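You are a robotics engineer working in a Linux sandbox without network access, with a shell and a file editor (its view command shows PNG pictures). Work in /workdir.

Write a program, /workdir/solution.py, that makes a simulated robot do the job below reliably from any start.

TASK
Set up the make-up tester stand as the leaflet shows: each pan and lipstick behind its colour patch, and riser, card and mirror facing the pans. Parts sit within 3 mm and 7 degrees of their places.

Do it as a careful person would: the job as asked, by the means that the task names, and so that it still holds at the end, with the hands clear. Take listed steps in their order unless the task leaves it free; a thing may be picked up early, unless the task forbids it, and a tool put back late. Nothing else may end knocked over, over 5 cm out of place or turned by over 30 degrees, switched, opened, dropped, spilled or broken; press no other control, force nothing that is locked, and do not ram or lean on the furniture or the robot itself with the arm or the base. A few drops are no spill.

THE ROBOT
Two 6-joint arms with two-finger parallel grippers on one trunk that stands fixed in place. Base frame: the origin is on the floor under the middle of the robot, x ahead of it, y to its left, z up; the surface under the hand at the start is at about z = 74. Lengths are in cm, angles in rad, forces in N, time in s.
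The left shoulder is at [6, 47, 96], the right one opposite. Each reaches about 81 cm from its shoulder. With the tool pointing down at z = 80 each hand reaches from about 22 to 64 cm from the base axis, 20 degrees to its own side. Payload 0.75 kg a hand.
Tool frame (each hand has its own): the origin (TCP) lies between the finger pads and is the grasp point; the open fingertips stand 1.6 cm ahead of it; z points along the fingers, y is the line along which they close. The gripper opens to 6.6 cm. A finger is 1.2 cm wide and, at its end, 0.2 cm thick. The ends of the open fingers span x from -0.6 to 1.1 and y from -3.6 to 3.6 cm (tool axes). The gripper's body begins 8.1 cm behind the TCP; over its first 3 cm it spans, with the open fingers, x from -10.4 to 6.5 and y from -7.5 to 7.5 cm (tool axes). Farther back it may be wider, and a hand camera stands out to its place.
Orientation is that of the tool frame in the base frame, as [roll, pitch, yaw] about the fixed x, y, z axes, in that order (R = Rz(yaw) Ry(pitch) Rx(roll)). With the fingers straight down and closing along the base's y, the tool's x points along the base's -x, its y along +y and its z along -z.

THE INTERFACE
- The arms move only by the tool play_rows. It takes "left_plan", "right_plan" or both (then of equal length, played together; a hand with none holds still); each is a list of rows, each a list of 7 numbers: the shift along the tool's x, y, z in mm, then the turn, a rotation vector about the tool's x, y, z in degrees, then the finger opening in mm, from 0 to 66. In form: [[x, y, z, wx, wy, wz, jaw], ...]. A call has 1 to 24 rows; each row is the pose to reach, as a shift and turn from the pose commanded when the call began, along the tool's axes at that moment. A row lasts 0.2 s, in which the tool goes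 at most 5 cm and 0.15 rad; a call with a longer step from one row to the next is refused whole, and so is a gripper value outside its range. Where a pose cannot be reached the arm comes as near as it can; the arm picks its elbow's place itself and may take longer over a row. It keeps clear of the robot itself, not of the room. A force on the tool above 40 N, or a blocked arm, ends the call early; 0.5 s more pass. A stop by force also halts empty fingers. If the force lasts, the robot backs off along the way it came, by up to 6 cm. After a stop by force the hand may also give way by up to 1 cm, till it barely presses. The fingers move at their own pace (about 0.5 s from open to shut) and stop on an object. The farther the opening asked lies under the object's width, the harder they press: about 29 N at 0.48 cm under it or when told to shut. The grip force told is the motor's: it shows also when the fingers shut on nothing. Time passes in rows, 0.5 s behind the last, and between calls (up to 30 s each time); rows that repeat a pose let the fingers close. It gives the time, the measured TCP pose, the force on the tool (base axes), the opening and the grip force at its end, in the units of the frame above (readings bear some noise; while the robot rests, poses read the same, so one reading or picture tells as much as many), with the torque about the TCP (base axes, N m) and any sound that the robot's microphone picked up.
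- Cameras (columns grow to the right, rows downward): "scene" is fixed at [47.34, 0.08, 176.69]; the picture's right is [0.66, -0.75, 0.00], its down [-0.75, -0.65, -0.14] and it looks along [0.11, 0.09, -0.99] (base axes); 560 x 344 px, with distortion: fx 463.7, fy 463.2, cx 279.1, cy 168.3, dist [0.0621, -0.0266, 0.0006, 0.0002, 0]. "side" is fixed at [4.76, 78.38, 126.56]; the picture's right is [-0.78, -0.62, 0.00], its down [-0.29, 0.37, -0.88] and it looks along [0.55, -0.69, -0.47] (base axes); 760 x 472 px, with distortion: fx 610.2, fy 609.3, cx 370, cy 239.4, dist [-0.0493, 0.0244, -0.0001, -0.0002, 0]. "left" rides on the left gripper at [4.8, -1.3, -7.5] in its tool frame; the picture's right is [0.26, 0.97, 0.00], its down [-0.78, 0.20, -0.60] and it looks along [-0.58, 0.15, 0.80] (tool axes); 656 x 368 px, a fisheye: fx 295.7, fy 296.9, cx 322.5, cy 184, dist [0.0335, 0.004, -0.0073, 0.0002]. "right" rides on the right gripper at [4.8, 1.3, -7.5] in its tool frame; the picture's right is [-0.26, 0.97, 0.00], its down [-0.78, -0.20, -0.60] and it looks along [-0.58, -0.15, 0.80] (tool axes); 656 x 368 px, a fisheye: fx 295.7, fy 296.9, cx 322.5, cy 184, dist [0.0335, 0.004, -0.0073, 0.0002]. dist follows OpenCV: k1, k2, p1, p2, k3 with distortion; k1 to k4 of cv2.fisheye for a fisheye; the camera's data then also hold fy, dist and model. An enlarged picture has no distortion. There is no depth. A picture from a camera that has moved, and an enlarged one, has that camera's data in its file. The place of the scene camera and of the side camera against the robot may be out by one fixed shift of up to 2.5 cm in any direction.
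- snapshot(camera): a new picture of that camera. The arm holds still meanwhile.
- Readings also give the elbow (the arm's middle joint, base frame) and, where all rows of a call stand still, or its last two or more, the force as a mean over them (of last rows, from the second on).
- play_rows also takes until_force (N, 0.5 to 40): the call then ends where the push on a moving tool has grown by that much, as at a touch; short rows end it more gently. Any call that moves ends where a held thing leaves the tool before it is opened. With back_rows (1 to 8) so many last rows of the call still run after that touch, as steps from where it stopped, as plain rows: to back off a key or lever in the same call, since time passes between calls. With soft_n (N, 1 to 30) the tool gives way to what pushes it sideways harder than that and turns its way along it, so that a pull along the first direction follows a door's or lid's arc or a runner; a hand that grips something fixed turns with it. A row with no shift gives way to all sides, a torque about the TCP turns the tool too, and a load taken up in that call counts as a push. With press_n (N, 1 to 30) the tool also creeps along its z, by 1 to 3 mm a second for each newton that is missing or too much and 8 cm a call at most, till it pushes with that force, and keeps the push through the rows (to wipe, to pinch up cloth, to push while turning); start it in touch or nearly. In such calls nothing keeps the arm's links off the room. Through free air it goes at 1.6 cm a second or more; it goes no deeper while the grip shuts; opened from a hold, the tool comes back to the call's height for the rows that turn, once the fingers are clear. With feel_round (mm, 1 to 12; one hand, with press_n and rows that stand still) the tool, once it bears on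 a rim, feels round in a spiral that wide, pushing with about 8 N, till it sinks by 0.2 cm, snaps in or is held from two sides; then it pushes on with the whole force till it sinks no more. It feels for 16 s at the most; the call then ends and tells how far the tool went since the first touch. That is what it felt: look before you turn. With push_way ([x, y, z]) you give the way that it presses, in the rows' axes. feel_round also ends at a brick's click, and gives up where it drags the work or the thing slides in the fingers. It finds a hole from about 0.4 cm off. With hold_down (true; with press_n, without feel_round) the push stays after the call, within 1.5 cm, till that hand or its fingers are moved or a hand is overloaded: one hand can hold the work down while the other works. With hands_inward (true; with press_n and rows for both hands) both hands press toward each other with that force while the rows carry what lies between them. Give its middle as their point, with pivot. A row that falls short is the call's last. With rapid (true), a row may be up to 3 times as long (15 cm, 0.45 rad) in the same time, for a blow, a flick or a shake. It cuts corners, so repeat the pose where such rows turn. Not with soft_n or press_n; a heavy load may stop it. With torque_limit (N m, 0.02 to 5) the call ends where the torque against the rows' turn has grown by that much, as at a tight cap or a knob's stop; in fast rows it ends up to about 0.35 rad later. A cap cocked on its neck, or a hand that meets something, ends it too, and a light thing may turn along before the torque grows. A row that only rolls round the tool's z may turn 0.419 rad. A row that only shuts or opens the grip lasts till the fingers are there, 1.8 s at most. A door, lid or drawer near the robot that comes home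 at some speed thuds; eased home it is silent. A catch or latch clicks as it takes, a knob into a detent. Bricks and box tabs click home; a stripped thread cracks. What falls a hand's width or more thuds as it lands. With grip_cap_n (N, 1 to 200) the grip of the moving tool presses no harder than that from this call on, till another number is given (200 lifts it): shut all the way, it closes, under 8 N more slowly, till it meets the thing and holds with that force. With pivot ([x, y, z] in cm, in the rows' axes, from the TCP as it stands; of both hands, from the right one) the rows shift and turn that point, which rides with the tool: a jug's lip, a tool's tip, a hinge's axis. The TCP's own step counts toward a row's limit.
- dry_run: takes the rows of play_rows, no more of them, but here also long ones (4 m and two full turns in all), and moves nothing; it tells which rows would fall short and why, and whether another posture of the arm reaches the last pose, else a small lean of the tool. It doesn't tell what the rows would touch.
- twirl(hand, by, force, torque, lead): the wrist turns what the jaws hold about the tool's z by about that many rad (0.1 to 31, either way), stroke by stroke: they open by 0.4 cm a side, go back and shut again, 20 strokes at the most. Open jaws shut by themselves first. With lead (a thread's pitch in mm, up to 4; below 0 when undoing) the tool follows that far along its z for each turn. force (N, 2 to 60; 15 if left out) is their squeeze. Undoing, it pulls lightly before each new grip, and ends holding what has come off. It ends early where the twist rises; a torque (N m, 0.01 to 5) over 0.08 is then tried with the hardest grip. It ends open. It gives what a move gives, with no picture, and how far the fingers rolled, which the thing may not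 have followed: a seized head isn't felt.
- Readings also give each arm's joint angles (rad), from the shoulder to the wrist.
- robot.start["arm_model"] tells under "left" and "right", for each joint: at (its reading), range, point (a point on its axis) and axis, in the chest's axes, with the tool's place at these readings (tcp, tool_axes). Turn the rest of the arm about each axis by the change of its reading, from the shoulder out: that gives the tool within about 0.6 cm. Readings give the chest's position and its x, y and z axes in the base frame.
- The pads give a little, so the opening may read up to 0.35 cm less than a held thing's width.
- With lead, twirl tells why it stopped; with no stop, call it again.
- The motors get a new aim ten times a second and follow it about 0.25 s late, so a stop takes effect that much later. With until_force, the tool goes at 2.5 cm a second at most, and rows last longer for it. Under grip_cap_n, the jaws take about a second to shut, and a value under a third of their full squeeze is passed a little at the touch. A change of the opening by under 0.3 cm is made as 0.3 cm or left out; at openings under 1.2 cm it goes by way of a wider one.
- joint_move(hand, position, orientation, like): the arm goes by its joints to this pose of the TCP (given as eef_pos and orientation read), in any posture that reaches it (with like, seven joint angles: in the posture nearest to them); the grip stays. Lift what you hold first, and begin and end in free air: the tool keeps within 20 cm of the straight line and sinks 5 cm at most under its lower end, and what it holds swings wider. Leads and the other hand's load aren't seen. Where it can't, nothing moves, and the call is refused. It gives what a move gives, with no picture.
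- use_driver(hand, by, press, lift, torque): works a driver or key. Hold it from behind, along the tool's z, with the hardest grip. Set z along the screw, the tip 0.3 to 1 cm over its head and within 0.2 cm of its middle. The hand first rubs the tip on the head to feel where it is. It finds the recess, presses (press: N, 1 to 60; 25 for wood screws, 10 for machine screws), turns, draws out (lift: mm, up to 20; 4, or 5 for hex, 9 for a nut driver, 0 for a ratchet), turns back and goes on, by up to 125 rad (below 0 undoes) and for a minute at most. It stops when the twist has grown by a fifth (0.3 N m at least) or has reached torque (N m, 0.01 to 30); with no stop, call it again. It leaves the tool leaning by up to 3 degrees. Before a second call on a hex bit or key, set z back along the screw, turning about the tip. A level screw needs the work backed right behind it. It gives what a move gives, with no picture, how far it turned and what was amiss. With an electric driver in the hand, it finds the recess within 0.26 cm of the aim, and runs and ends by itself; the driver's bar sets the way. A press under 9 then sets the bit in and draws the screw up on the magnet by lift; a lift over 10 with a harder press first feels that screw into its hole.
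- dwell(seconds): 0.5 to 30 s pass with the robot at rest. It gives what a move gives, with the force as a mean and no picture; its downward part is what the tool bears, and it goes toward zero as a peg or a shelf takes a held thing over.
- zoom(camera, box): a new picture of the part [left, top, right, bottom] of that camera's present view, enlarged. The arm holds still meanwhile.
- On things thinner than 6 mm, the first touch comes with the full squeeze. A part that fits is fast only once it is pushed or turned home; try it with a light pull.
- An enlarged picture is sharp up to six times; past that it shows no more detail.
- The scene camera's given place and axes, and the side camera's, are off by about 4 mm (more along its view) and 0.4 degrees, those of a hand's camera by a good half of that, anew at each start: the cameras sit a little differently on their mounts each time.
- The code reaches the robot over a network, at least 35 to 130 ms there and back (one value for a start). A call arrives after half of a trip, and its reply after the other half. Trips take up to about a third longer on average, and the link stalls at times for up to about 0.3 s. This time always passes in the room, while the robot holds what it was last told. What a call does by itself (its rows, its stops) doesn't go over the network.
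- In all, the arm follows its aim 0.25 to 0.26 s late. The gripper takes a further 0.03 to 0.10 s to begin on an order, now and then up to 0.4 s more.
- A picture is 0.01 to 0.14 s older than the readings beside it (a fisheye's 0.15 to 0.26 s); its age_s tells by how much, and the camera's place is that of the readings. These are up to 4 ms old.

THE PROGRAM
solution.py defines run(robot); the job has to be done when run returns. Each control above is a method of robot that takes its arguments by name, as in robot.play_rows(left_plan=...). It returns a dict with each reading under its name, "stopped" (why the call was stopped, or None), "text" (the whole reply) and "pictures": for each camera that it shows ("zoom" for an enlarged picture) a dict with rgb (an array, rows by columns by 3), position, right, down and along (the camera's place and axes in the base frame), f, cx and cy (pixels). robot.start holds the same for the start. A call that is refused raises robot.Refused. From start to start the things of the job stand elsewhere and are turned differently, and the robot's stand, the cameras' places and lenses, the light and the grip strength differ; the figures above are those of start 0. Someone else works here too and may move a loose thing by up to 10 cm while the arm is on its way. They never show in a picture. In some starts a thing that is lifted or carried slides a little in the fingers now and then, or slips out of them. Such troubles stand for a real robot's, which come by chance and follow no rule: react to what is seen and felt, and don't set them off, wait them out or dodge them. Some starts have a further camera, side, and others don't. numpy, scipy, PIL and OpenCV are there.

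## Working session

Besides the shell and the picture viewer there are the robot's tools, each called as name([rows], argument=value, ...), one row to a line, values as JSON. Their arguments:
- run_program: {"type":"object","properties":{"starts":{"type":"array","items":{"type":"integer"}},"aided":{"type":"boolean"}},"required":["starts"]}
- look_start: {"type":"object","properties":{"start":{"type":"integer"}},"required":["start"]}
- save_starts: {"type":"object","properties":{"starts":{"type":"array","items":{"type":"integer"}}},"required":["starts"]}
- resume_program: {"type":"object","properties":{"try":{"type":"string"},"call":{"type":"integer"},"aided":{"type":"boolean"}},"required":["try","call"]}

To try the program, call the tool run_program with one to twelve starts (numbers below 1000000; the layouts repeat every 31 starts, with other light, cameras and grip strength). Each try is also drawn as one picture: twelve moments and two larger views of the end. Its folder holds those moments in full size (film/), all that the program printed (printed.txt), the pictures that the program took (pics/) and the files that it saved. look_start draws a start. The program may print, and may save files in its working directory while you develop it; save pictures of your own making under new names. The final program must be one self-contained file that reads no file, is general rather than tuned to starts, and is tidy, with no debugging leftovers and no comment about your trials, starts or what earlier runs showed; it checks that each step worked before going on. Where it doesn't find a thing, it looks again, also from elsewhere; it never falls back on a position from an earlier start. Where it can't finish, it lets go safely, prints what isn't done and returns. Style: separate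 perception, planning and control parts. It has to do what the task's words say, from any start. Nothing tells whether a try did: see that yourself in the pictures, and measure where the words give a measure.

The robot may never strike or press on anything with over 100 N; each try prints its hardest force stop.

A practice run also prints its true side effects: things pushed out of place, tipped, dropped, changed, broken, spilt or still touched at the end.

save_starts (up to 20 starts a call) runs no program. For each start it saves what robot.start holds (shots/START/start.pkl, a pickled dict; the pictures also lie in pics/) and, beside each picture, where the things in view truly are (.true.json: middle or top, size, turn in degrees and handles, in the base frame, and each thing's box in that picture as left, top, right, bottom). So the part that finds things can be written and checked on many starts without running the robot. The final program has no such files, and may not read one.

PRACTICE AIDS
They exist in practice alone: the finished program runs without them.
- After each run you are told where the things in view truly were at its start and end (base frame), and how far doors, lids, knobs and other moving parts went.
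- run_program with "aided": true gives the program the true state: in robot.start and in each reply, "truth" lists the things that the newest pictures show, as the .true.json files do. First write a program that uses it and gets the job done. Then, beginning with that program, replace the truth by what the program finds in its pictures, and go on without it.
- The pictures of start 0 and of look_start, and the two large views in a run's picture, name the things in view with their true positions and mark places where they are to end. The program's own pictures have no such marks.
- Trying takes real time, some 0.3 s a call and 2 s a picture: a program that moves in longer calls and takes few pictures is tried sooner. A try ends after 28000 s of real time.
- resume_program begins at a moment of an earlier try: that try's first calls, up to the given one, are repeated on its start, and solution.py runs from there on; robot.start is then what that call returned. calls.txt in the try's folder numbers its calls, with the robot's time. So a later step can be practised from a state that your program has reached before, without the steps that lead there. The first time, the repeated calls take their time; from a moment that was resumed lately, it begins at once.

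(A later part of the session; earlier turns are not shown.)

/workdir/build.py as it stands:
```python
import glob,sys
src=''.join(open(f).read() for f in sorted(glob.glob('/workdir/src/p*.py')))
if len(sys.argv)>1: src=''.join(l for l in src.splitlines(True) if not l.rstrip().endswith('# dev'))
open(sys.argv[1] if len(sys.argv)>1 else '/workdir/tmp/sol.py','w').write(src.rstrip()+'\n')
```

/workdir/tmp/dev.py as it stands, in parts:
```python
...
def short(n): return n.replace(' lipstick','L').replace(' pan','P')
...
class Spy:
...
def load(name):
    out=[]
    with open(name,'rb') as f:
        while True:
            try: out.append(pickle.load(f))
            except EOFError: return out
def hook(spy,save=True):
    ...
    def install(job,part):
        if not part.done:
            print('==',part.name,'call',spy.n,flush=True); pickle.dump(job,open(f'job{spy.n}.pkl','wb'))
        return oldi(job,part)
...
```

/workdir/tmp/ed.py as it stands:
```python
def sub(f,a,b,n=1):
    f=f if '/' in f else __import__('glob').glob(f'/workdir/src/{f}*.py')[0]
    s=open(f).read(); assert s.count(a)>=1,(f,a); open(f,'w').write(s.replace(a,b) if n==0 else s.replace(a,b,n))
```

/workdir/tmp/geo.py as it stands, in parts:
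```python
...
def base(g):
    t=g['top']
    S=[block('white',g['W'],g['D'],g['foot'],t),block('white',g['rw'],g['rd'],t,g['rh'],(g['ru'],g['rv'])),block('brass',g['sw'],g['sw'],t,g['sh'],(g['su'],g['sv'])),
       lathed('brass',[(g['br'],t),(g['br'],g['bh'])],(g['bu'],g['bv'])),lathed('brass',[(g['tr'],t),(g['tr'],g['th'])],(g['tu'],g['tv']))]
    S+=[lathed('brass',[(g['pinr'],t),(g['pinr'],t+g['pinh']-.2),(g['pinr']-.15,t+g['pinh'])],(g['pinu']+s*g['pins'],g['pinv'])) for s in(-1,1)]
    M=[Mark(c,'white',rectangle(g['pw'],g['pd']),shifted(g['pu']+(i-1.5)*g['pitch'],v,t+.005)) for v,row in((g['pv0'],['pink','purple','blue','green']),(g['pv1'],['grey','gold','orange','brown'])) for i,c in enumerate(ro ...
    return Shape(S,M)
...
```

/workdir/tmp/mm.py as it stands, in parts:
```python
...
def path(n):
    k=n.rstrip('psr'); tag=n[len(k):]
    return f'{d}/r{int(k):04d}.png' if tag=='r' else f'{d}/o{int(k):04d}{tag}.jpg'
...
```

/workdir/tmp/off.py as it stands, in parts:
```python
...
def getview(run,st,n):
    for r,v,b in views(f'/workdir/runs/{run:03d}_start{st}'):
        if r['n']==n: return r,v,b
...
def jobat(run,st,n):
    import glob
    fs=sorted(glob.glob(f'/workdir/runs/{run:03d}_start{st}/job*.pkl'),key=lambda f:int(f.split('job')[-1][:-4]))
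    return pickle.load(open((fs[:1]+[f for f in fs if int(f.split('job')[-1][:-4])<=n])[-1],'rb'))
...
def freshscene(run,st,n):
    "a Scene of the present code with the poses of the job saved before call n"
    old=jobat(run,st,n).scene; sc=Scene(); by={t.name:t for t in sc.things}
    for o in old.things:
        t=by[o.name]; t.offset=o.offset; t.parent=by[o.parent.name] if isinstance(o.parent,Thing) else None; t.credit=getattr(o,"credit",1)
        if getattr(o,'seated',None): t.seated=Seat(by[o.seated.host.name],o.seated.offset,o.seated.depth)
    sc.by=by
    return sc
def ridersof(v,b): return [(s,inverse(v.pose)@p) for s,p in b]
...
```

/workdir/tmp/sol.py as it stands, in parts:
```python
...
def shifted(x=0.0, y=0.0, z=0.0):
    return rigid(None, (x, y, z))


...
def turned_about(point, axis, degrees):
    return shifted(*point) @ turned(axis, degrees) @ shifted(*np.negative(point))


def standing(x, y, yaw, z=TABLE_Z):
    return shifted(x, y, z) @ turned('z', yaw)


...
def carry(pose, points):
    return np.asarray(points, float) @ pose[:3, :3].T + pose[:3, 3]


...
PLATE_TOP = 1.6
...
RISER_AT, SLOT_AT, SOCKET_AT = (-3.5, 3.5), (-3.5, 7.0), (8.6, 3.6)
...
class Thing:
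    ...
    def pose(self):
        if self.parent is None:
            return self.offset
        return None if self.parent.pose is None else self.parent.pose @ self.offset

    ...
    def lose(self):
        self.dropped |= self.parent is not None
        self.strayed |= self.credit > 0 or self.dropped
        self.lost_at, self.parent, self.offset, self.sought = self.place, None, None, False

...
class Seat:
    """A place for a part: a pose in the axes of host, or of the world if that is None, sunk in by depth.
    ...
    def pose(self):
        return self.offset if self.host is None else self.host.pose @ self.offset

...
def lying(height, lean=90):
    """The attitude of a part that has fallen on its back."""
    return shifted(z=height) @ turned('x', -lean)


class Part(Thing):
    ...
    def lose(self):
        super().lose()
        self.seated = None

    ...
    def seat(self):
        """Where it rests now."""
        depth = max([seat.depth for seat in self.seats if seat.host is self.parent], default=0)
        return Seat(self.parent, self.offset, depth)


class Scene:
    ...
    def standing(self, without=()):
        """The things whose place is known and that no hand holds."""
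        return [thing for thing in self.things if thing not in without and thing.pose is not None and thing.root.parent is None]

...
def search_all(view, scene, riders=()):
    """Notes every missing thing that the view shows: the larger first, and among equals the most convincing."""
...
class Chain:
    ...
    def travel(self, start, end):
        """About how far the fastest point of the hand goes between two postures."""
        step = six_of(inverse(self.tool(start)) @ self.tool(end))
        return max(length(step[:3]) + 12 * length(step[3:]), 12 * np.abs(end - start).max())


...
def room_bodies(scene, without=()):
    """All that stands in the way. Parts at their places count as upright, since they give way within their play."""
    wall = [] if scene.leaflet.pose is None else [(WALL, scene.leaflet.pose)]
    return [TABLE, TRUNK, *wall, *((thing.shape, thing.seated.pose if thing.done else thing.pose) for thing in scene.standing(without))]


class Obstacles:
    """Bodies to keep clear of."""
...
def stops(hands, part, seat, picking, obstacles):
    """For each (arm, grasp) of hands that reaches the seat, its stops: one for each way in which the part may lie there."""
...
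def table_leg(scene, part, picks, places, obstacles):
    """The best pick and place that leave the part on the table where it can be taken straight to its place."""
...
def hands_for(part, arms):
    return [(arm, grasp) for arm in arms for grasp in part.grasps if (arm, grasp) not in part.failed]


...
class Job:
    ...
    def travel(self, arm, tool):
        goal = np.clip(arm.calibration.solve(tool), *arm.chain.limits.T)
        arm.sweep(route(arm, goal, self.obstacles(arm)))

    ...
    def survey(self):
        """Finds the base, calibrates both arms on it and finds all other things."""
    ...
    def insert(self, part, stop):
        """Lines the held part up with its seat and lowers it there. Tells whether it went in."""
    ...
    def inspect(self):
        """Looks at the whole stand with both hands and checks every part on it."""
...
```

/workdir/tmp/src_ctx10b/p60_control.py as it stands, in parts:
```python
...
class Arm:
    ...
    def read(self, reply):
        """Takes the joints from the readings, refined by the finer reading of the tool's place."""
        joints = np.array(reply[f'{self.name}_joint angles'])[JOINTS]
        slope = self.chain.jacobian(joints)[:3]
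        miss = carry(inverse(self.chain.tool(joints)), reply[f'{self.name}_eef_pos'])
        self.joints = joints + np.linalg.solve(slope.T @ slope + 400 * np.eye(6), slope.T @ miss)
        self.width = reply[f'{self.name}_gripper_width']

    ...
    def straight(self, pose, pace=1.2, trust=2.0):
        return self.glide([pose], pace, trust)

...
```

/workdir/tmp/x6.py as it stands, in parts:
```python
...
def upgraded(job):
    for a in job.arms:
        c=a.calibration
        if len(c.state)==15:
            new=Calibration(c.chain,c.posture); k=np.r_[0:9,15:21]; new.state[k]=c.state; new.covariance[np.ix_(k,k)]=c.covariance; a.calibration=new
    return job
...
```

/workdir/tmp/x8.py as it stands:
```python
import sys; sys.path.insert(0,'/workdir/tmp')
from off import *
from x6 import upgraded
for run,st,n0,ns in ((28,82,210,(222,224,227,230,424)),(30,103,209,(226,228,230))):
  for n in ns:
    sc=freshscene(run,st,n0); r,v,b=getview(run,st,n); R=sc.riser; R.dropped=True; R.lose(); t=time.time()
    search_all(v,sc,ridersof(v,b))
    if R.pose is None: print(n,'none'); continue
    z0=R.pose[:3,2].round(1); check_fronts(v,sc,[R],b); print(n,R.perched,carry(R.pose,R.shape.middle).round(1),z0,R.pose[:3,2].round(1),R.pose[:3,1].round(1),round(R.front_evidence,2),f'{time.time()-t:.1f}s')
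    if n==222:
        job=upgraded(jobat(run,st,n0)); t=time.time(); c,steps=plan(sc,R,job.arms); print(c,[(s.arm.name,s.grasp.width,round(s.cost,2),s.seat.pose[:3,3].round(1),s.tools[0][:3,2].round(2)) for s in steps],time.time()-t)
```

```bash
cd /workdir && cat tmp/ed.py && cat tmp/off.py && cat tmp/x6.py && grep -n "fallen" src/*.py
```

```text
def sub(f,a,b,n=1):
    f=f if '/' in f else __import__('glob').glob(f'/workdir/src/{f}*.py')[0]
    s=open(f).read(); assert s.count(a)>=1,(f,a); open(f,'w').write(s.replace(a,b) if n==0 else s.replace(a,b,n))
from dev import *
def views(d):
    "yield (n, View with final pose, riders world bodies, look record)"
    cams=dict(load(d+'/cams.pkl'))
    for r in load(d+'/looks.pkl'):
        if 'cam' not in r: continue
        p=dict(cams[r['n']]); p['rgb']=np.asarray(Image.open(f"{d}/r{r['n']:04d}.png"))
        v=sol.View(p); v.pose=r['cam']; v.n=r['n']
        side=-1 if r['arm']=='left' else 1
        yield r,v,[(palm_shape(side),r['riders'][1]),(finger_shape(round(r['width'],1)),r['riders'][2])]
def getview(run,st,n):
    for r,v,b in views(f'/workdir/runs/{run:03d}_start{st}'):
        if r['n']==n: return r,v,b
def crop(v,point,half,size=400,bodies=(),others=()):
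    u=v.pixels(np.array(point,float)[None])[0]; s=size/(2*half)
    im=overlay(v,bodies,others,scale=s) if len(bodies) else cv2.resize(np.uint8(255*np.clip(v.image/1.25,0,1)**0.8),None,fx=s,fy=s,interpolation=cv2.INTER_CUBIC)
    im=np.pad(im,((size,size),(size,size),(0,0))); x,y=np.clip((u*s+size-size/2).astype(int),0,im.shape[0]-size)
    return im[y:y+size,x:x+size]
def rawview(run,st,n):
    d=f'/workdir/runs/{run:03d}_start{st}'; p=dict(dict(load(d+'/cams.pkl'))[n]); p['rgb']=np.asarray(Image.open(f"{d}/r{n:04d}.png")); v=sol.View(p); v.n=n
    return v
def jobat(run,st,n):
    import glob
    fs=sorted(glob.glob(f'/workdir/runs/{run:03d}_start{st}/job*.pkl'),key=lambda f:int(f.split('job')[-1][:-4]))
    return pickle.load(open((fs[:1]+[f for f in fs if int(f.split('job')[-1][:-4])<=n])[-1],'rb'))
def loud():
    old=sol.fit_shapes
    def f(views,fits,*a,**k):
        p=fits[0].pose; r=old(views,fits,*a,**k); x=fits[0]
        print(f'   try ({p[0,3]:.1f},{p[1,3]:.1f},{yaw_of(p):.0f}) -> ({x.pose[0,3]:.1f},{x.pose[1,3]:.1f},{yaw_of(x.pose):.0f}) seen {x.seen} share {x.share:.2f} shown {x.shown:.2f} fill {x.fill:.2f}'); return r
    sol.fit_shapes=f
def freshscene(run,st,n):
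    "a Scene of the present code with the poses of the job saved before call n"
    old=jobat(run,st,n).scene; sc=Scene(); by={t.name:t for t in sc.things}
    for o in old.things:
        t=by[o.name]; t.offset=o.offset; t.parent=by[o.parent.name] if isinstance(o.parent,Thing) else None; t.credit=getattr(o,"credit",1)
        if getattr(o,'seated',None): t.seated=Seat(by[o.seated.host.name],o.seated.offset,o.seated.depth)
    sc.by=by
    return sc
def ridersof(v,b): return [(s,inverse(v.pose)@p) for s,p in b]
def edgeplot(v,shape,pose,others,half=None,size=700):
    "outline points: green matched, red weak weight, yellow off"
    o=visible_outline(v,shape,pose,others); px,nm,w=find_edges(v,o,pose,3); u=v.pixels(carry(pose,o.points)); miss=np.abs(((px-u)*nm).sum(1))
    c=(u.min(0)+u.max(0))/2; half=half or (u.max(0)-u.min(0)).max()/2+12; s=size/(2*half)
    M=np.array([[s,0,size/2-s*c[0]],[0,s,size/2-s*c[1]]]); im=cv2.warpAffine(np.uint8(255*np.clip(v.image/1.25,0,1)**0.8),M,(size,size),flags=cv2.INTER_CUBIC)
    for p,ww,m in zip(u,w,miss): cv2.circle(im,tuple(int(x) for x in M@np.r_[p,1]),1,(0,255,0) if ww>.2 and m<1.6 else (255,0,0) if ww<=.2 else (255,255,0),-1)
    return im
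import sys; sys.path.insert(0,'/workdir/tmp')
from off import *
def upgraded(job):
    for a in job.arms:
        c=a.calibration
        if len(c.state)==15:
            new=Calibration(c.chain,c.posture); k=np.r_[0:9,15:21]; new.state[k]=c.state; new.covariance[np.ix_(k,k)]=c.covariance; a.calibration=new
    return job
if __name__=='__main__':
    job=upgraded(jobat(30,106,384)); sc=job.scene; L=load('runs/030_start106/looks.pkl'); part=[p for p in sc.parts if p.name=='mirror'][0]
    r=[r for r in L if r.get('n')==422][0]; p=[p for p in L if p.get('ns')==[422,423]][0]; M=load('runs/030_start106/moves.pkl')
    arm=job.arms[0]; arm.joints=[m for m in M if m['arm']=='left' and m['n']<422][-1]['end']
    part.parent=arm; part.offset=inverse(r['tool'])@p['pose']; arm.load=part; arm.grasp=min(part.grasps,key=lambda g:length(six_of(part.offset@g.pose)*(1,1,1,10,10,10)))
    print(carry(inverse(part.offset),FINGERTIP).round(2),180-lean_of(inverse(part.offset)))
    ob=Obstacles(room_bodies(sc,[part])); h=Hold.of(arm)
    for turn in part.turns:
        s=Stop(arm,h.grasp,part.home,False,ob); print(s.strain,s.cost,[round(arm.chain.room(arm.calibration.solve(t)),2) for t in s.tools])
    picks={(arm,h.grasp):[h]}; places=stops(hands_for(part,job.arms),part,part.home,False,ob)

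    t=time.time(); print(passing_leg(part,picks,places),time.time()-t); c,leg=table_leg(sc,part,picks,places,ob); print(c,leg,time.time()-t)
    t=time.time(); steps=relay_leg(sc,part,job.arms); print(steps and (steps[1].arm.name,steps[1].grasp.width,carry(steps[1].grasp.pose,FINGERTIP).round(1),steps[2].cost),time.time()-t)
    t=time.time(); T=shedding(sc,arm); print((T@part.offset)[:3,3].round(1),time.time()-t)
src/p25_things.py:14:    done, strayed, dropped, perched, seats, stand, fallen = False, False, False, False, (), None, None
src/p25_things.py:64:        """Each attitude in which it may be on the table, with the yaws to try; one that was lost may have fallen."""
src/p25_things.py:65:        toppled = self.fallen is not None and (self.strayed or self.stand is not None)
src/p25_things.py:66:        return [(np.eye(4), self.yaws)] * (self.stand is None) + [(self.fallen, np.arange(0, 360, 8))] * toppled
src/p25_things.py:175:    """The attitude of a part that has fallen on its back."""
src/p25_things.py:182:    def __init__(self, name, shape, period, grasps, home, stand=None, fallen=None):
src/p25_things.py:184:        self.grasps, self.home, self.stand, self.fallen = grasps, home, stand, fallen
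src/p25_things.py:216:        riser = Part('riser', riser_shape(), 360, riser_grasps(), Seat(base, shifted(*RISER_AT, PLATE_TOP), 0.8), fallen=lying(1.7))
src/p25_things.py:220:                          Seat(riser, shifted(x - RISER_AT[0], 0, 1.38), 1.4), fallen=lying(0.93))
```

```bash
cd /workdir && cat tmp/full.py tmp/short.py tmp/short.json; cat tmp/dev.py
```

```text
import sys; sys.path.insert(0,'/workdir/tmp')
from dev import *
import traceback
def run(robot):
    out=sys.stdout; sys.stdout=open('log.txt','w',buffering=1); t0=time.time()
    robot=Spy(robot); hook(robot)
    try: sol.run(robot)
    except Exception: traceback.print_exc(file=sys.stdout)
    sys.stdout.close(); sys.stdout=out
    L=open('log.txt').read().splitlines()
    print(f'{robot.n} calls {time.time()-t0:.0f}s cpu {time.process_time():.0f}',{k:round(v) for k,v in TIMES.items()},' | '.join([l.strip()[:90] for l in L if l.startswith('Trouble')][:8]+L[-1:]))
import sys; sys.path.insert(0,'/workdir/tmp')
from dev import *
import traceback,json
def run(robot):
    out=sys.stdout; sys.stdout=open('log.txt','w',buffering=1); t0=time.time()
    st=os.getcwd().split('start')[-1]; cfg=json.load(open('/workdir/tmp/short.json')); cfg=cfg.get(st,cfg['*'])
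    robot=Spy(robot); hook(robot); oldp=sol.Job.pick; drops=dict(cfg.get('drop',{}))
    def pick(job,part,stop):
        oldp(job,part,stop)
        if part.name in drops:
            rise,tip=drops.pop(part.name); arm=stop.arm
            if rise:
                arm.straight(shifted(z=rise)@arm.pose)
                if part.stand: job.travel(arm,shifted(*(np.array([38,10])-part.pose[:2,3]))@arm.pose)
                arm.straight(turned_about(arm.pose[:3,3],'x',tip)@arm.pose)
            else: arm.straight(arm.pose@part.offset@shifted(z=-HOVER-1)@inverse(part.offset))
            robot.play_rows(**{f'{arm.name}_plan':[[0,0,0,0,0,0,10*arm.grasp.width+12]]*4+[[0,0,0,0,0,0,10*arm.grasp.width+12]]*3}); print('DROPPED',part.name,robot.n)
            if not rise: arm.jaw=arm.grasp.width+1.2; arm.straight(arm.pose@shifted(z=-7)); arm.jaw=0
    sol.Job.pick=pick
    try:
        job=sol.Job(robot); job.survey()
        for part in job.scene.parts:
            if part.name in cfg['parts']: job.install(part)
        job.inspect(); print('undone',[p.name for p in job.scene.parts if p.name in cfg['parts'] and not p.done])
    except Exception: traceback.print_exc(file=sys.stdout)
    sys.stdout.close(); sys.stdout=out
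    L=open('log.txt').read().splitlines()
    print(f'{robot.n} calls {time.time()-t0:.0f}s',' | '.join([l.strip()[:90] for l in L if l.startswith('Trouble')][:8]+L[-1:]))
{"*":{"parts":["green pan","riser","red lipstick"]}}
from dbg import *
import sol,time,os
NAMES={'base':'white tester base','riser':'black lipstick riser','big brush':'big blusher brush','slim brush':'slim eyeshadow brush'}
def tname(n): return NAMES.get(n) or n.replace('rose','pink').replace(' pan',' eyeshadow pan').replace(' lipstick',' tester lipstick')
def short(n): return n.replace(' lipstick','L').replace(' pan','P')
TIMES={}
class Spy:
    def __init__(s,robot,n=0): s.r=robot; s.start=robot.start; s.Refused=robot.Refused; s.n=n
    def __getstate__(s): return {'n':s.n,'start':s.start}
    def __setstate__(s,d): s.__dict__.update(d)
    def __getattr__(s,k):
        if k.startswith('__') or k=='r': raise AttributeError(k)
        f=getattr(s.r,k)
        def g(**a):
            s.n+=1; t=time.time(); r=f(**a); TIMES[k]=TIMES.get(k,0)+time.time()-t; TIMES['n'+k]=TIMES.get('n'+k,0)+1
            if k=='zoom': s.pic=dict(r['pictures']['zoom'])
            elif r['stopped']: print('  STOPPED',s.n,r['stopped'],'|',repr(r['text'][-200:]))
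            return r
        return g
def dump(name,obj):
    with open(name,'ab') as f: pickle.dump(obj,f)
def load(name):
    out=[]
    with open(name,'rb') as f:
        while True:
            try: out.append(pickle.load(f))
            except EOFError: return out
def hook(spy,save=True):
    old=sol.align; oldp=sol.fit_part; olds=sol.search_all; oldv=sol.View.__init__; oldi=sol.Job.install
    def init(self,p):
        oldv(self,p); self.n=spy.n
        Image.fromarray(p['rgb']).save(f'r{spy.n:04d}.png',compress_level=1); dump('cams.pkl',(spy.n,{k:v for k,v in p.items() if k!='rgb'}))
    sol.View.__init__=init
    def show(view,bodies,others,tag):
        if save and tag=='s': Image.fromarray(overlay(view,bodies,[TABLE,*others])).save(f'o{view.n:04d}{tag}.jpg',quality=88)
    def align(view,arm,scene,others=(),*a,**k):
        before=arm.pose; t=time.time()
        fits=old(view,arm,scene,others,*a,**k)
        d=six_of(inverse(before)@arm.pose)
        print(f'  look {view.n} {arm.name[0]} {length(d[:3]):.2f}cm {np.degrees(length(d[3:])):.1f}d',' '.join(f"{short(t.name)}:{f.share:.1f}/{f.fill:.1f}/{f.seen}" for t,f in fits.items() if f.seen>=30 and (not f.good or t is scene.base)),f'{time.time()-t:.1f}s')
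        dump('looks.pkl',dict(n=view.n,riders=[p for s,p in arm.bodies()],arm=arm.name,cam=view.pose,tool=arm.pose,width=arm.width,load=arm.load and (arm.load.name,arm.load.pose),fits={t.name:(f.pose,f.seen,f.share,f.fill) for t,f in fits.items()}))
        show(view,[(t.shape,f.pose) for t,f in fits.items()],[*arm.bodies(),*others],'')
        return fits
    def fit_part(views,part,play,others,**k):
        before=part.pose; f=oldp(views,part,play,others,**k); d=six_of(inverse(before)@f.pose)
        print(f'  part {[v.n for v in views]} {f.share:.2f}/{f.fill:.2f}/{f.seen}',d[:3].round(2),np.degrees(d[3:]).round(1))
        dump('looks.pkl',dict(part=part.name,ns=[v.n for v in views],pose=f.pose,before=before))
        for v in views: show(v,[(part.shape,f.pose)],others,'p')
        return f
    def search_all(view,scene,riders=()):
        if not scene.missing: return
        t=time.time(); m=scene.missing; olds(view,scene,riders); new=[x for x in m if x.pose is not None]
        print('  found',view.n,' '.join(f'{short(x.name)}({x.pose[0,3]:.1f},{x.pose[1,3]:.1f},{yaw_of(x.pose):.0f})' for x in new),f'{time.time()-t:.1f}s')
        show(view,scene.bodies(),[(s,view.pose@p) for s,p in riders],'s')
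    def install(job,part):
        if not part.done:
            print('==',part.name,'call',spy.n,flush=True); pickle.dump(job,open(f'job{spy.n}.pkl','wb'))
        return oldi(job,part)
    oldf=sol.Arm.follow
    def follow(arm,path,trust=2.5):
        rec=dict(n=spy.n+1,arm=arm.name,start=arm.joints,goal=np.array(path[-1]),before=arm.ways,free=trust>0,trust=trust,sag=arm.band.sag.copy(),rows=len(path),load=arm.load and arm.load.name,slack=arm.band.slack.copy())
        ok=oldf(arm,path,trust); rec.update(aim=arm.aim,ok=ok,end=arm.joints,ways=arm.ways,state=arm.calibration.state.copy(),width=arm.width); dump('moves.pkl',rec); return ok
    sol.Arm.follow=follow
    sol.align=align; sol.fit_part=fit_part; sol.search_all=search_all; sol.Job.install=install
def resumed(robot,path):
    job=pickle.load(open(path,'rb')); spy=job.robot; spy.r=robot; spy.Refused=robot.Refused; hook(spy); return job
```

```bash
cd /workdir && cat > tmp/e.py <<'EOF'
from ed import sub
sub('p25',"seats, stand, fallen = False, False, False, False, (), None, None","seats, stand, fallen = False, False, False, False, (), None, ()")
sub('p25',"""        toppled = self.fallen is not None and (self.strayed or self.stand is not None)
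        return [(np.eye(4), self.yaws)] * (self.stand is None) + [(self.fallen, np.arange(0, 360, 8))] * toppled
""","""        toppled = [(attitude, np.arange(0, 360, 8)) for attitude in self.fallen if self.strayed or self.stand]
        return [(np.eye(4), self.yaws)] * (self.stand is None) + toppled
""")
sub('p25','''"""A thing that belongs at the seat home. One that cannot stand alone waits at the seat stand."""

    def __init__(self, name, shape, period, grasps, home, stand=None, fallen=None):''','''"""A thing that belongs at the seat home. One that cannot stand alone waits at the seat stand.

    fallen lists the attitudes in which it may lie on the table.
    """

    def __init__(self, name, shape, period, grasps, home, stand=None, fallen=()):''')
sub('p25',"Seat(base, shifted(*RISER_AT, PLATE_TOP), 0.8), fallen=lying(1.7))","Seat(base, shifted(*RISER_AT, PLATE_TOP), 0.8),\n                     fallen=[lying(1.7), lying(1.7, -90)])")
sub('p25',"fallen=lying(0.93))","fallen=[lying(0.93)])")
sub('p25',"2.6), lying(0.4))","2.6), [lying(0.4)])")
sub('p25',"2.6), lying(0.6, 86.7))","2.6), [lying(0.6, 86.7)])")
sub('p25',"2.6), lying(0.38))","2.6), [lying(0.38)])")
sub('p70',"steps and (len(steps), steps[1].seat.slant))","steps and len(steps))")
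EOF
cd tmp && python3 e.py && cd .. && python3 build.py && python3 tmp/x8.py
```

```text
222 False [40.1 26.3 75.7] [-0.9  0.4  0. ] [-0.9  0.4  0. ] [ 0. -0.  1.] 0.87 4.4sTraceback (most recent call last):
  File "/workdir/tmp/x8.py", line 11, in <module>
    job=upgraded(jobat(run,st,n0)); t=time.time(); c,steps=plan(sc,R,job.arms); print(c,[(s.arm.name,s.grasp.width,round(s.cost,2),s.seat.pose[:3,3].round(1),s.tools[0][:3,2].round(2)) for s in steps],time.time()-t)
                                                                                                                                                                                                  ^^^^^
TypeError: 'NoneType' object is not iterable
```

```bash
cd /workdir && cat > tmp/x9.py <<'EOF'
import sys; sys.path.insert(0,'/workdir/tmp')
from off import *
from x6 import upgraded
run,st,n0,n=28,82,210,222
sc=freshscene(run,st,n0); r,v,b=getview(run,st,n); R=sc.riser; R.dropped=True; R.lose()
search_all(v,sc,ridersof(v,b)); job=upgraded(jobat(run,st,n0))
for t in sc.standing(): 
    if t.parent is None: sc.trodden[t]=carry(t.pose,t.shape.solids[0].points)[:,:2]
print(R.pose.round(2))
ob=Obstacles(room_bodies(sc,[R])); hands=hands_for(R,job.arms)
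picks=stops(hands,R,R.seat,True,ob)
for (a,g),ss in picks.items():
    s=ss[0]
    print(a.name,g.width,g.righting is not None,carry(s.tools[0],FINGERTIP).round(1),s.tools[0][:3,2].round(2),s.tools[0][:3,1].round(2),round(s.strain,2),round(s.cost,2))
places=stops(hands,R,R.home,False,ob)
print(table_leg(sc,R,picks,places,ob))
EOF
python3 tmp/x9.py
```

```text
[[-0.36  0.   -0.93 41.42]
 [-0.93 -0.    0.36 25.78]
 [ 0.    1.    0.   75.7 ]
 [ 0.    0.    0.    1.  ]]
left 3.4 False [40.2 26.3 75.7] [ 0.91  0.41 -0.  ] [ 0. -0.  1.] 0.45 530.93
left 3.4 False [40.2 26.2 75.7] [ 0.94  0.33 -0.  ] [ 0. -0.  1.] 0.41 532.78
left 3.4 False [40.2 26.2 75.7] [ 0.97  0.24 -0.  ] [ 0. -0.  1.] 0.38 533.83
left 3.4 False [40.3 26.2 75.7] [ 0.99  0.16 -0.  ] [ 0. -0.  1.] 0.37 533.95
left 3.4 False [40.3 26.2 75.7] [ 1.    0.07 -0.  ] [ 0. -0.  1.] 0.39 533.82
left 3.4 False [40.3 26.2 75.7] [ 1.   -0.01 -0.  ] [ 0. -0.  1.] 0.44 533.46
left 3.4 False [40.4 26.2 75.7] [ 0.99 -0.1  -0.  ] [ 0. -0.  1.] 0.51 534.36
left 3.4 False [40.4 26.2 75.7] [ 0.98 -0.19 -0.  ] [ 0. -0.  1.] 0.62 534.41
left 3.4 False [40.4 26.1 75.7] [ 0.96 -0.27 -0.  ] [ 0. -0.  1.] 0.75 533.32
left 3.4 False [40.5 26.1 75.7] [ 0.93 -0.36 -0.  ] [ 0. -0.  1.] 0.89 531.45
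left 3.4 False [40.3 26.2 75.7] [ 0.7  -0.72 -0.  ] [ 0. -0.  1.] 0.89 320.96
left 3.4 False [40.3 26.2 75.7] [ 0.63 -0.78 -0.  ] [ 0. -0.  1.] 0.74 319.98
left 3.4 False [40.2 26.2 75.7] [ 0.56 -0.83 -0.  ] [ 0. -0.  1.] 0.61 319.61
left 3.4 False [40.2 26.2 75.7] [ 0.49 -0.87 -0.  ] [ 0. -0.  1.] 0.51 319.13
left 3.4 False [40.2 26.3 75.7] [ 0.41 -0.91 -0.  ] [ 0. -0.  1.] 0.44 318.64
left 3.4 False [40.2 26.3 75.7] [ 0.41 -0.91 -0.  ] [-0.  0. -1.] 0.43 318.65
left 3.4 False [40.2 26.2 75.7] [ 0.49 -0.87 -0.  ] [-0.  0. -1.] 0.49 319.14
left 3.4 False [40.2 26.2 75.7] [ 0.56 -0.83 -0.  ] [-0.  0. -1.] 0.59 319.6
left 3.4 False [40.3 26.2 75.7] [ 0.63 -0.78 -0.  ] [-0.  0. -1.] 0.71 319.77
left 3.4 False [40.3 26.2 75.7] [ 0.7  -0.72 -0.  ] [-0.  0. -1.] 0.86 320.52
left 3.4 False [40.5 26.1 75.7] [ 0.93 -0.36 -0.  ] [-0.  0. -1.] 0.94 530.29
left 3.4 False [40.4 26.1 75.7] [ 0.96 -0.27 -0.  ] [-0.  0. -1.] 0.8 532.29
left 3.4 False [40.4 26.2 75.7] [ 0.98 -0.19 -0.  ] [-0.  0. -1.] 0.67 533.7
left 3.4 False [40.4 26.2 75.7] [ 0.99 -0.1  -0.  ] [-0.  0. -1.] 0.55 534.26
left 3.4 False [40.3 26.2 75.7] [ 1.   -0.01 -0.  ] [-0.  0. -1.] 0.47 533.7
left 3.4 False [40.3 26.2 75.7] [ 1.    0.07 -0.  ] [-0.  0. -1.] 0.42 534.36
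left 3.4 False [40.3 26.2 75.7] [0.99 0.16 0.  ] [-0.  0. -1.] 0.39 534.47
left 3.4 False [40.2 26.2 75.7] [0.97 0.24 0.  ] [-0.  0. -1.] 0.39 534.63
left 3.4 False [40.2 26.2 75.7] [0.94 0.33 0.  ] [-0.  0. -1.] 0.41 533.87
left 3.4 False [40.2 26.3 75.7] [0.91 0.41 0.  ] [-0.  0. -1.] 0.45 532.24
left 2.78 True [40.1 26.3 76. ] [ 0.18  0.47 -0.87] [ 0.93 -0.36  0.  ] 0.0 0.37
left 2.78 True [40.1 26.3 76. ] [ 0.12  0.32 -0.94] [ 0.93 -0.36  0.  ] 0.0 0.0
left 2.78 True [40.1 26.3 75.9] [ 0.06  0.16 -0.98] [ 0.93 -0.36  0.  ] 0.0 0.0
left 2.78 True [40.1 26.3 75.8] [-0. -0. -1.] [ 0.93 -0.36  0.  ] 0.0 0.0
left 2.78 True [40.1 26.3 75.9] [-0.06 -0.16 -0.98] [ 0.93 -0.36  0.  ] 0.0 0.0
left 2.78 True [40.1 26.3 76. ] [-0.12 -0.32 -0.94] [ 0.93 -0.36  0.  ] 0.0 0.0
left 2.78 True [40.1 26.3 76.1] [-0.18 -0.47 -0.87] [ 0.93 -0.36  0.  ] 0.0 0.0
left 2.78 True [40.1 26.3 76. ] [-0.18 -0.47 -0.87] [-0.93  0.36  0.  ] 0.0 0.0
left 2.78 True [40.1 26.3 76. ] [-0.12 -0.32 -0.94] [-0.93  0.36  0.  ] 0.0 0.0
left 2.78 True [40.1 26.3 75.9] [-0.06 -0.16 -0.98] [-0.93  0.36  0.  ] 0.0 0.0
left 2.78 True [40.1 26.3 75.8] [ 0.  0. -1.] [-0.93  0.36  0.  ] 0.0 0.0
left 2.78 True [40.1 26.3 75.9] [ 0.06  0.16 -0.98] [-0.93  0.36  0.  ] 0.0 0.0
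left 2.78 True [40.1 26.3 76. ] [ 0.12  0.32 -0.94] [-0.93  0.36  0.  ] 0.0 0.0
left 2.78 True [40.1 26.3 76.1] [ 0.18  0.47 -0.87] [-0.93  0.36  0.  ] 0.0 0.0
(np.float64(0.6722924151609436), (<sol.Stop object at 0x7fba2916ec50>, <sol.Stop object at 0x7fba28ec2d50>))
```

```bash
cd /workdir && cat > tmp/short.py <<'EOF'
import sys; sys.path.insert(0,'/workdir/tmp')
from dev import *
import traceback,json
def run(robot):
    out=sys.stdout; sys.stdout=open('log.txt','w',buffering=1); t0=time.time()
    st=os.getcwd().split('start')[-1]; cfg=json.load(open('/workdir/tmp/short.json')); cfg=cfg.get(st,cfg['*'])
    robot=Spy(robot); hook(robot); oldp=sol.Job.pick; drops=dict(cfg.get('drop',{}))
    def pick(job,part,stop):
        oldp(job,part,stop)
        if part.name in drops:
            rise,tip,*over=drops.pop(part.name); arm=stop.arm
            arm.straight(shifted(z=rise)@arm.pose)
            if over:
                at=carry(job.scene.base.pose,[*over,0])[:2] if abs(over[0])<20 else np.array(over)
                job.travel(arm,shifted(*(at-part.pose[:2,3]))@arm.pose)
            if tip: arm.straight(arm.pose@turned_about((0,0,0),'x',tip))
            robot.play_rows(**{f'{arm.name}_plan':[[0,0,0,0,0,0,10*arm.grasp.width+12]]*7}); print('DROPPED',part.name,robot.n)
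            robot.play_rows(**{f'{arm.name}_plan':[[0,0,-20,0,0,0,10*arm.grasp.width+12]]*3+[[0,0,0,0,0,0,0]]*4}) if 0 else None
    sol.Job.pick=pick
    try:
        job=sol.Job(robot); job.survey()
        for part in job.scene.parts:
            if part.name in cfg['parts']: job.install(part)
        job.inspect(); print('undone',[p.name for p in job.scene.parts if p.name in cfg['parts'] and not p.done])
    except Exception: traceback.print_exc(file=sys.stdout)
    sys.stdout.close(); sys.stdout=out
    L=open('log.txt').read().splitlines()
    print(f'{robot.n} calls {time.time()-t0:.0f}s',' | '.join([l.strip()[:90] for l in L if l.startswith('Trouble')][:8]+L[-1:]))
EOF
cat > tmp/short.json <<'EOF'
{"*":{"parts":["riser"],"drop":{"riser":[7,55]}},
 "82":{"parts":["riser"],"drop":{"riser":[7,-55]}}}
EOF
cp tmp/short.py solution.py; cat src/p60_control.py
```

```text
# ---------------------------------------------------------------------------
# Control
# ---------------------------------------------------------------------------

WIDE_BOX = [100, 0, 550, 200]
STILL = 0.0005


class Trouble(Exception):
    """A step did not work out."""


def eased(count):
    share = np.arange(1, count + 1) / count
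    return share - 0.6 * np.sin(2 * np.pi * share) / (2 * np.pi)


class Arm:
    """One arm with its hand and camera. aim is the posture whose pose was commanded last."""

    def __init__(self, robot, name):
        self.robot, self.name = robot, name
        self.chain = Chain(robot.start['arm_model'][name], robot.start['chest position'])
        self.read(robot.start)
        self.calibration, self.band = Calibration(self.chain, self.joints), DeadBand(self.chain)
        self.aim, self.ways, self.jaw = self.joints, np.zeros(6), WIDEST
        self.load, self.grasp, self.anchored = None, None, False
        self.mount = mount_from_fingers(self.zoom(WIDE_BOX), self.chain.tool(self.joints), round(self.width, 1))

    def read(self, reply):
        """Takes the joints from the readings, refined by the finer reading of the tool's place."""
        joints = np.array(reply[f'{self.name}_joint angles'])[JOINTS]
        slope = self.chain.jacobian(joints)[:3]
        miss = carry(inverse(self.chain.tool(joints)), reply[f'{self.name}_eef_pos'])
        self.joints = joints + np.linalg.solve(slope.T @ slope + 400 * np.eye(6), slope.T @ miss)
        self.width = reply[f'{self.name}_gripper_width']

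    @property
    def pose(self):
        return self.calibration.frames(self.joints)[1]

    def bodies(self, loaded=True):
        """The forearm, the hand and, if loaded, what it holds."""
        forearm, tool = self.calibration.frames(self.joints)
        fingers = finger_shape(round(self.grasp.width if self.load else self.width, 1))
        bodies = [(FOREARM, forearm), (palm_shape(self.chain.side), tool), (fingers, tool)]
        return [*bodies, (self.load.shape, self.load.pose)] if self.load and loaded else bodies

    def zoom(self, box):
        return self.robot.zoom(camera=self.name, box=box)['pictures']['zoom']

    def view(self, points=None):
        """A new view from the hand's camera: a wide one, or one of these points."""
        self.calibration.move_to(self.joints)
        camera = self.pose @ self.mount
        plain = self.robot.start['pictures'][self.name]
        view = View(self.zoom(WIDE_BOX if points is None else box_around(plain, carry(inverse(camera), points))))
        view.pose = camera
        return view

    def play(self, aims, **options):
        """Commands these postures in turn."""
        postures, last = [], self.aim
        for aim in aims:
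            step = six_of(inverse(self.chain.tool(last)) @ self.chain.tool(aim))
            postures += list(np.linspace(last, aim, int(max(length(step[:3]) / 4.3, length(step[3:]) / 0.13)) + 2)[1:])
            last = aim
        for first in range(0, len(postures), 24):
            batch, back = postures[first:first + 24], inverse(self.chain.tool(self.aim))
            steps = [six_of(back @ self.chain.tool(aim)) for aim in batch]
            rows = [np.r_[10 * step[:3], np.degrees(step[3:]), 10 * self.jaw].round(4).tolist() for step in steps]
            reply = self.robot.play_rows(**{f'{self.name}_plan': rows}, **options)
            self.read(reply)
            self.aim = batch[-1]
            if reply['stopped']:
                self.aim, self.ways = self.joints, np.zeros(6)
                self.band.blur(2)
            if self.load and self.jaw == 0 and self.width < 0.4 * self.grasp.width:
                part = self.load
                part.lose()
                self.let_go(self.grasp.opening)
                raise Trouble(f'the {part.name} slipped out of the fingers')
            if reply['stopped']:
                raise Trouble(f"the {self.name} arm was stopped: {reply['stopped']}")

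    def follow(self, path, trust=2.5):
        """Leads the joints along a path of postures and tells whether the tool ended within trust of its goal.

        Such a miss is put down to the joints, and learnt from; a greater one means that the hand bears on something.
        """
        start, last, ways, aims = self.joints, self.joints, np.zeros(6), []
        for posture in path:
            moving = np.abs(posture - last) > STILL
            ways = np.where(moving, np.sign(posture - last), ways)
            if not aims and (ways != self.ways).any():
                aims.append(last + self.band.lead(last, 0.9 * ways))
            last = np.where(moving, posture, last)
            aims.append(last + self.band.lead(last, ways))
        self.ways = ways
        self.band.blur(length(last - start))
        self.play(aims + aims[-1:])
        free = length((self.chain.tool(last) - self.chain.tool(self.joints))[:3, 3]) < trust
        if free:
            self.band.learn(self.joints, ways, last - self.joints)
        return free

    def sweep(self, corners):
        """Goes through these postures at an even pace, starting and ending gently."""
        corners = np.array([self.joints, *corners])
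        marks = np.cumsum([0, *(self.chain.travel(*pair) + 1e-3 for pair in zip(corners, corners[1:]))])
        at = marks[-1] * eased(int(marks[-1] / 2.5) + 3)
        self.follow(np.column_stack([np.interp(at, marks, column) for column in corners.T]))

    def glide(self, poses, pace=1.2, trust=2.0):
        """Takes the tool through these poses in straight lines, by about pace a row."""
        path = []
        for start, end in zip([self.pose, *poses], poses):
            step = six_of(inverse(start) @ end)
            count = int((length(step[:3]) + 12 * length(step[3:])) / pace) + 2
            path += [self.calibration.solve(between(start, end, share)) for share in eased(count)]
        return self.follow(path, trust)

    def straight(self, pose, pace=1.2, trust=2.0):
        return self.glide([pose], pace, trust)

    def home_in(self, pose, within, tries=3, trust=2.0):
        """Takes the tool to pose and corrects till the readings have it within this distance, on the level."""
        for _ in range(tries):
            if not self.straight(pose, trust=trust):
                raise Trouble(f'the {self.name} hand met something')
            if length((carry(self.pose, FINGERTIP) - carry(pose, FINGERTIP)) * (1, 1, 0.4)) < within:
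                break

    def set_jaw(self, opening, **options):
        self.jaw = min(opening, WIDEST)
        self.play([self.aim] * 3, **options)

    def clear_view(self):
        """Opens empty fingers wide, out of the camera's way."""
        if self.load is None and self.jaw < WIDEST:
            self.set_jaw(WIDEST)

    def let_go(self, opening, back=STANDOFF):
        """Opens the fingers and draws them back."""
        self.load = None
        self.set_jaw(opening)
        self.straight(self.pose @ shifted(z=-back))
```

run_program(starts=[82,103])

```text
start 82: the program ran to its end; ended at 153 s after 54 calls; force stops 0; side effects: none; picture: runs/031_start82/film.png
truly, at the start (base frame, cm): white tester base middle [55.7, 20.4, 76.1], turned -90.0 degrees; black lipstick riser middle [41.2, 25.1, 75.4], turned -110.0 degrees; blue eyeshadow pan middle [44.7, 36.7, 74.7], turned -82.0 degrees; grey eyeshadow pan middle [43.0, 43.1, 74.7], turned 35.0 degrees; brown eyeshadow pan middle [49.4, 36.2, 74.7], turned -76.0 degrees; pink eyeshadow pan middle [48.9, 42.7, 74.7], turned -167.0 degrees; orange eyeshadow pan middle [54.6, 38.5, 74.7], turned -88.0 degrees; green eyeshadow pan middle [54.6, 46.3, 74.7], turned -77.0 degrees; gold eyeshadow pan middle [62.3, 36.6, 74.7], turned -99.0 degrees; purple eyeshadow pan middle [60.0, 46.7, 74.7], turned -108.0 degrees; orange tester lipstick middle [39.7, 8.1, 77.7], turned -117.0 degrees; purple tester lipstick middle [52.1, -2.5, 77.7], turned -101.0 degrees; red tester lipstick middle [38.7, 2.9, 77.7], turned -86.0 degrees; pink tester lipstick middle [48.4, -3.0, 77.7], turned -86.0 degrees; big blusher brush middle [58.7, 3.3, 80.9], turned -98.0 degrees; slim eyeshadow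 brush middle [58.1, -1.2, 80.7], turned -98.0 degrees
truly, at the end (base frame, cm): white tester base middle [55.7, 20.4, 76.1], turned -90.0 degrees; black lipstick riser middle [59.2, 23.8, 77.0], turned -90.0 degrees; blue eyeshadow pan middle [44.7, 36.7, 74.7], turned -82.0 degrees; grey eyeshadow pan middle [43.0, 43.1, 74.7], turned 35.0 degrees; brown eyeshadow pan middle [49.4, 36.2, 74.7], turned -76.0 degrees; pink eyeshadow pan middle [48.9, 42.7, 74.7], turned -167.0 degrees; orange eyeshadow pan middle [54.6, 38.5, 74.7], turned -88.0 degrees; green eyeshadow pan middle [54.6, 46.3, 74.7], turned -77.0 degrees; gold eyeshadow pan middle [62.3, 36.6, 74.7], turned -99.0 degrees; purple eyeshadow pan middle [60.0, 46.7, 74.7], turned -108.0 degrees; orange tester lipstick middle [39.7, 8.1, 77.7], turned -117.0 degrees; purple tester lipstick middle [52.1, -2.5, 77.7], turned -101.0 degrees; red tester lipstick middle [38.7, 2.9, 77.7], turned -86.0 degrees; pink tester lipstick middle [48.4, -3.0, 77.7], turned -86.0 degrees; big blusher brush middle [58.7, 3.3, 80.9], turned -98.0 degrees; slim eyeshadow brush middle [58.1, -1.2, 80.7], turned -98.0 degrees
54 calls 176s Trouble: row 9 steps farther than a row can; nothing moved. | undone []

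start 103: the program ran to its end; ended at 729 s after 156 calls; force stops 0; side effects: ts riser on the floor; picture: runs/031_start103/film.png
truly, at the start (base frame, cm): white tester base middle [53.6, 12.9, 76.1], turned -93.0 degrees; black lipstick riser middle [39.1, 15.4, 75.4], turned -88.0 degrees; blue eyeshadow pan middle [39.7, 27.0, 74.7], turned -115.0 degrees; grey eyeshadow pan middle [42.8, 38.7, 74.7], turned -101.0 degrees; brown eyeshadow pan middle [50.9, 28.8, 74.7], turned -70.0 degrees; pink eyeshadow pan middle [59.1, 43.3, 74.7], turned -107.0 degrees; orange eyeshadow pan middle [44.9, 30.5, 74.7], turned -73.0 degrees; green eyeshadow pan middle [51.4, 40.1, 74.7], turned -110.0 degrees; gold eyeshadow pan middle [57.9, 36.4, 74.7], turned -78.0 degrees; purple eyeshadow pan middle [57.5, 30.8, 74.7], turned -119.0 degrees; orange tester lipstick middle [42.1, -2.0, 77.7], turned -84.0 degrees; purple tester lipstick middle [38.3, -8.3, 77.7], turned -94.0 degrees; red tester lipstick middle [39.4, 3.2, 77.7], turned 59.0 degrees; pink tester lipstick middle [47.3, -6.7, 77.7], turned -115.0 degrees; big blusher brush middle [53.5, -5.9, 80.9], turned -91.0 degrees; slim eyeshadow brush middle [53.4, -10.3, 80.7], turned -91.0 degrees
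truly, at the end (base frame, cm): white tester base middle [53.6, 12.9, 76.1], turned -93.0 degrees; black lipstick riser middle [30.3, 20.8, 1.4], turned -79.0 degrees; blue eyeshadow pan middle [39.7, 27.0, 74.7], turned -115.0 degrees; grey eyeshadow pan middle [42.8, 38.7, 74.7], turned -101.0 degrees; brown eyeshadow pan middle [50.9, 28.8, 74.7], turned -70.0 degrees; pink eyeshadow pan middle [59.1, 43.3, 74.7], turned -107.0 degrees; orange eyeshadow pan middle [44.9, 30.5, 74.7], turned -73.0 degrees; green eyeshadow pan middle [51.4, 40.1, 74.7], turned -110.0 degrees; gold eyeshadow pan middle [57.9, 36.4, 74.7], turned -78.0 degrees; purple eyeshadow pan middle [57.5, 30.8, 74.7], turned -119.0 degrees; orange tester lipstick middle [42.1, -2.0, 77.7], turned -84.0 degrees; purple tester lipstick middle [38.3, -8.3, 77.7], turned -94.0 degrees; red tester lipstick middle [39.4, 3.2, 77.7], turned 59.0 degrees; pink tester lipstick middle [47.3, -6.7, 77.7], turned -115.0 degrees; big blusher brush middle [53.5, -5.9, 80.9], turned -91.0 degrees; slim eyeshadow brush middle [53.4, -10.3, 80.7], turned -91.0 degrees
156 calls 968s Trouble: the riser slipped out of the fingers. | Trouble: the riser or its place was not found. | Trouble: the riser or its place was not found. | Trouble: the riser or its place was not found. | Trouble: the riser or its place was not found. | Trouble: the riser or its place was not found. | Trouble: the riser or its place was not found. | Trouble: the riser or its place was not found. | undone ['riser']
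```

```bash
cd /workdir && head -40 runs/031_start103/log.txt | cut -c1-200; echo; cat runs/031_start82/log.txt | cut -c1-200 | head -40
```

```text
  look 9 l 0.13cm 0.3d base:0.9/0.9/786 0.1s
  found 9 purpleP(56.5,31.7,62) brownP(50.0,29.6,22) orangeP(43.9,31.2,18) goldP(56.7,37.3,13) riser(38.7,15.8,91) orangeL(41.8,-1.6,97) roseL(47.1,-6.3,63) redL(39.0,3.6,61) 4.2s
  look 13 r 0.04cm 0.1d base:0.9/0.9/972 0.5s
  found 13 greenP(50.2,41.0,-17) blueP(38.8,27.7,66) greyP(41.6,39.4,-9) 4.7s
  look 16 l 0.64cm 0.8d base:0.9/1.0/566 0.4s
  found 16 pinkP(57.8,44.2,-15) 2.2s
  look 19 r 0.36cm 0.5d base:0.8/0.9/545 0.6s
  found 19 holder(53.4,-10.6,-90) purpleL(38.2,-7.8,176) 4.7s
  look 21 r 0.07cm 0.2d base:0.9/0.9/474 redL:0.2/0.4/46 0.8s
  found 21 foot(63.9,-16.1,-79) 1.5s
== riser call 21
  look 24 l 0.06cm 0.2d base:0.6/0.9/832 mirror:0.4/0.7/289 1.1s
riser cost 0.84 [('left', 15, 0.0, 3.4), ('left', 15, 0.0, 3.4)] 2
  look 26 l 0.36cm 0.1d base:0.9/0.9/435 0.7s
  look 28 l 0.05cm 0.1d base:0.8/0.8/243 0.5s
DROPPED riser 34
Trouble: the riser slipped out of the fingers.
  look 40 l 0.06cm 0.2d base:0.9/1.0/817 0.9s
  found 40  7.4s
  look 42 l 0.02cm 0.0d base:0.9/0.9/743 0.7s
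  found 42  6.7s
  look 44 l 0.04cm 0.3d base:0.9/1.0/596 0.5s
  found 44  6.1s
  look 47 r 0.09cm 0.1d base:0.8/0.9/512 1.0s
  found 47 riser(33.1,-16.8,-89) 7.7s
  look 49 r 0.00cm 0.0d base:0.5/0.9/679 riser:0.1/0.2/268 2.3s
  found 49  7.7s
Trouble: the riser or its place was not found.
  look 51 r 0.17cm 0.2d base:0.5/0.9/822 1.0s
  found 51  7.3s
  look 53 r 0.15cm 0.1d base:0.5/0.9/907 greenP:0.2/0.5/69 1.1s
  found 53  6.9s
  look 56 l 0.03cm 0.1d base:0.9/0.9/559 0.5s
  found 56  5.7s
  look 59 r 0.05cm 0.2d base:0.8/0.9/543 0.9s
  found 59 riser(33.2,-16.7,-89) 7.0s
  look 61 r 0.00cm 0.0d base:0.5/0.9/685 riser:0.1/0.0/269 2.1s
  found 61  7.0s
Trouble: the riser or its place was not found.
  look 63 r 0.12cm 0.2d base:0.5/0.9/854 1.0s

  look 9 l 0.09cm 0.2d base:0.9/0.9/790 0.1s
  found 9 greenP(54.0,47.2,12) blueP(44.0,37.6,7) purpleP(59.3,47.5,-18) pinkP(48.2,43.6,13) brownP(48.7,37.1,14) orangeP(53.9,39.4,2) goldP(61.5,37.4,81) riser(40.5,26.1,70) purpleL(51.4,-1.8,80) ora
  look 13 r 0.04cm 0.1d base:0.9/0.9/898 0.4s
  found 13 holder(55.2,-0.6,-122) greyP(42.4,44.1,35) 5.7s
  look 16 r 0.08cm 0.1d base:0.8/0.9/473 mirror:0.2/0.5/273 0.8s
  found 16 holder(57.1,-1.3,-98) foot(68.5,-8.2,-89) purpleL(51.3,-1.6,77) 5.8s
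== riser call 16
  look 19 l 0.00cm 0.0d base:0.4/0.9/731 2.2s
riser cost 0.53 [('left', 10, 0.0, 3.4), ('left', 10, 0.0, 3.4)] 2
  look 21 l 0.41cm 0.4d base:0.9/1.0/342 purpleL:0.4/0.3/86 0.5s
  found 21  0.3s
  look 23 l 0.10cm 0.1d base:0.9/1.0/176 0.4s
  found 23  0.2s
Trouble: row 9 steps farther than a row can; nothing moved.
  look 31 r 0.04cm 0.1d base:0.7/0.9/460 1.0s
  found 31 purpleL(51.4,-1.6,76) 0.3s
riser cost 0.57 [('left', 10, 0, 3.4), ('left', 10, 0, 3.4)] 2
  look 33 l 0.26cm 0.4d base:0.9/0.8/224 slim brush:0.6/0.2/37 0.4s
  look 34 r 0.13cm 0.2d base:0.8/0.8/197 0.3s
  part [33, 34] 0.40/0.94/354 [-0.05 -0.01  0.01] [-0.4  0.1  0.2]
  look 38 l 0.04cm 0.1d base:0.8/0.8/196 slim brush:0.5/0.2/30 0.4s
  look 39 r 0.05cm 0.2d base:0.7/0.8/221 0.3s
  part [38, 39] 0.46/0.95/351 [ 0.01 -0.01  0.  ] [-0.4 -0.1  0.2]
   miss [0.07 0.14 1.31] [ 0.4 -0.2  0.1]
   sunk [0.   0.   0.25] [-0.09  0.05  0.51]
   sunk [ 0.07 -0.1   0.25] [-0.1   0.02  0.37]
   sunk [-0.06  0.01 -0.15] [-0.11  0.01 -0.06]
  look 45 l 0.12cm 0.2d base:0.8/0.9/515 0.6s
  look 46 r 0.05cm 0.1d base:0.9/0.9/254 0.4s
  part [45, 46] 0.78/0.95/214 [-0.01  0.    0.03] [-0.   0.3 -0. ]
   left riser [-0.   -0.03  0.07] [-0.1  0.3  0.2] 0.78 0.95 / 0.80 0.95
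  look 50 l 0.13cm 0.5d base:1.0/0.9/601 0.7s
  look 53 r 0.21cm 0.3d base:1.0/0.9/676 1.0s
  part [50, 53] 0.85/0.96/563 [0. 0. 0.] [ 0. -0.  0.]
   left riser [0.01 0.01 0.03] [ 0.1 -0.1  0. ] 0.85 0.96 / 0.85 0.96
undone []
```

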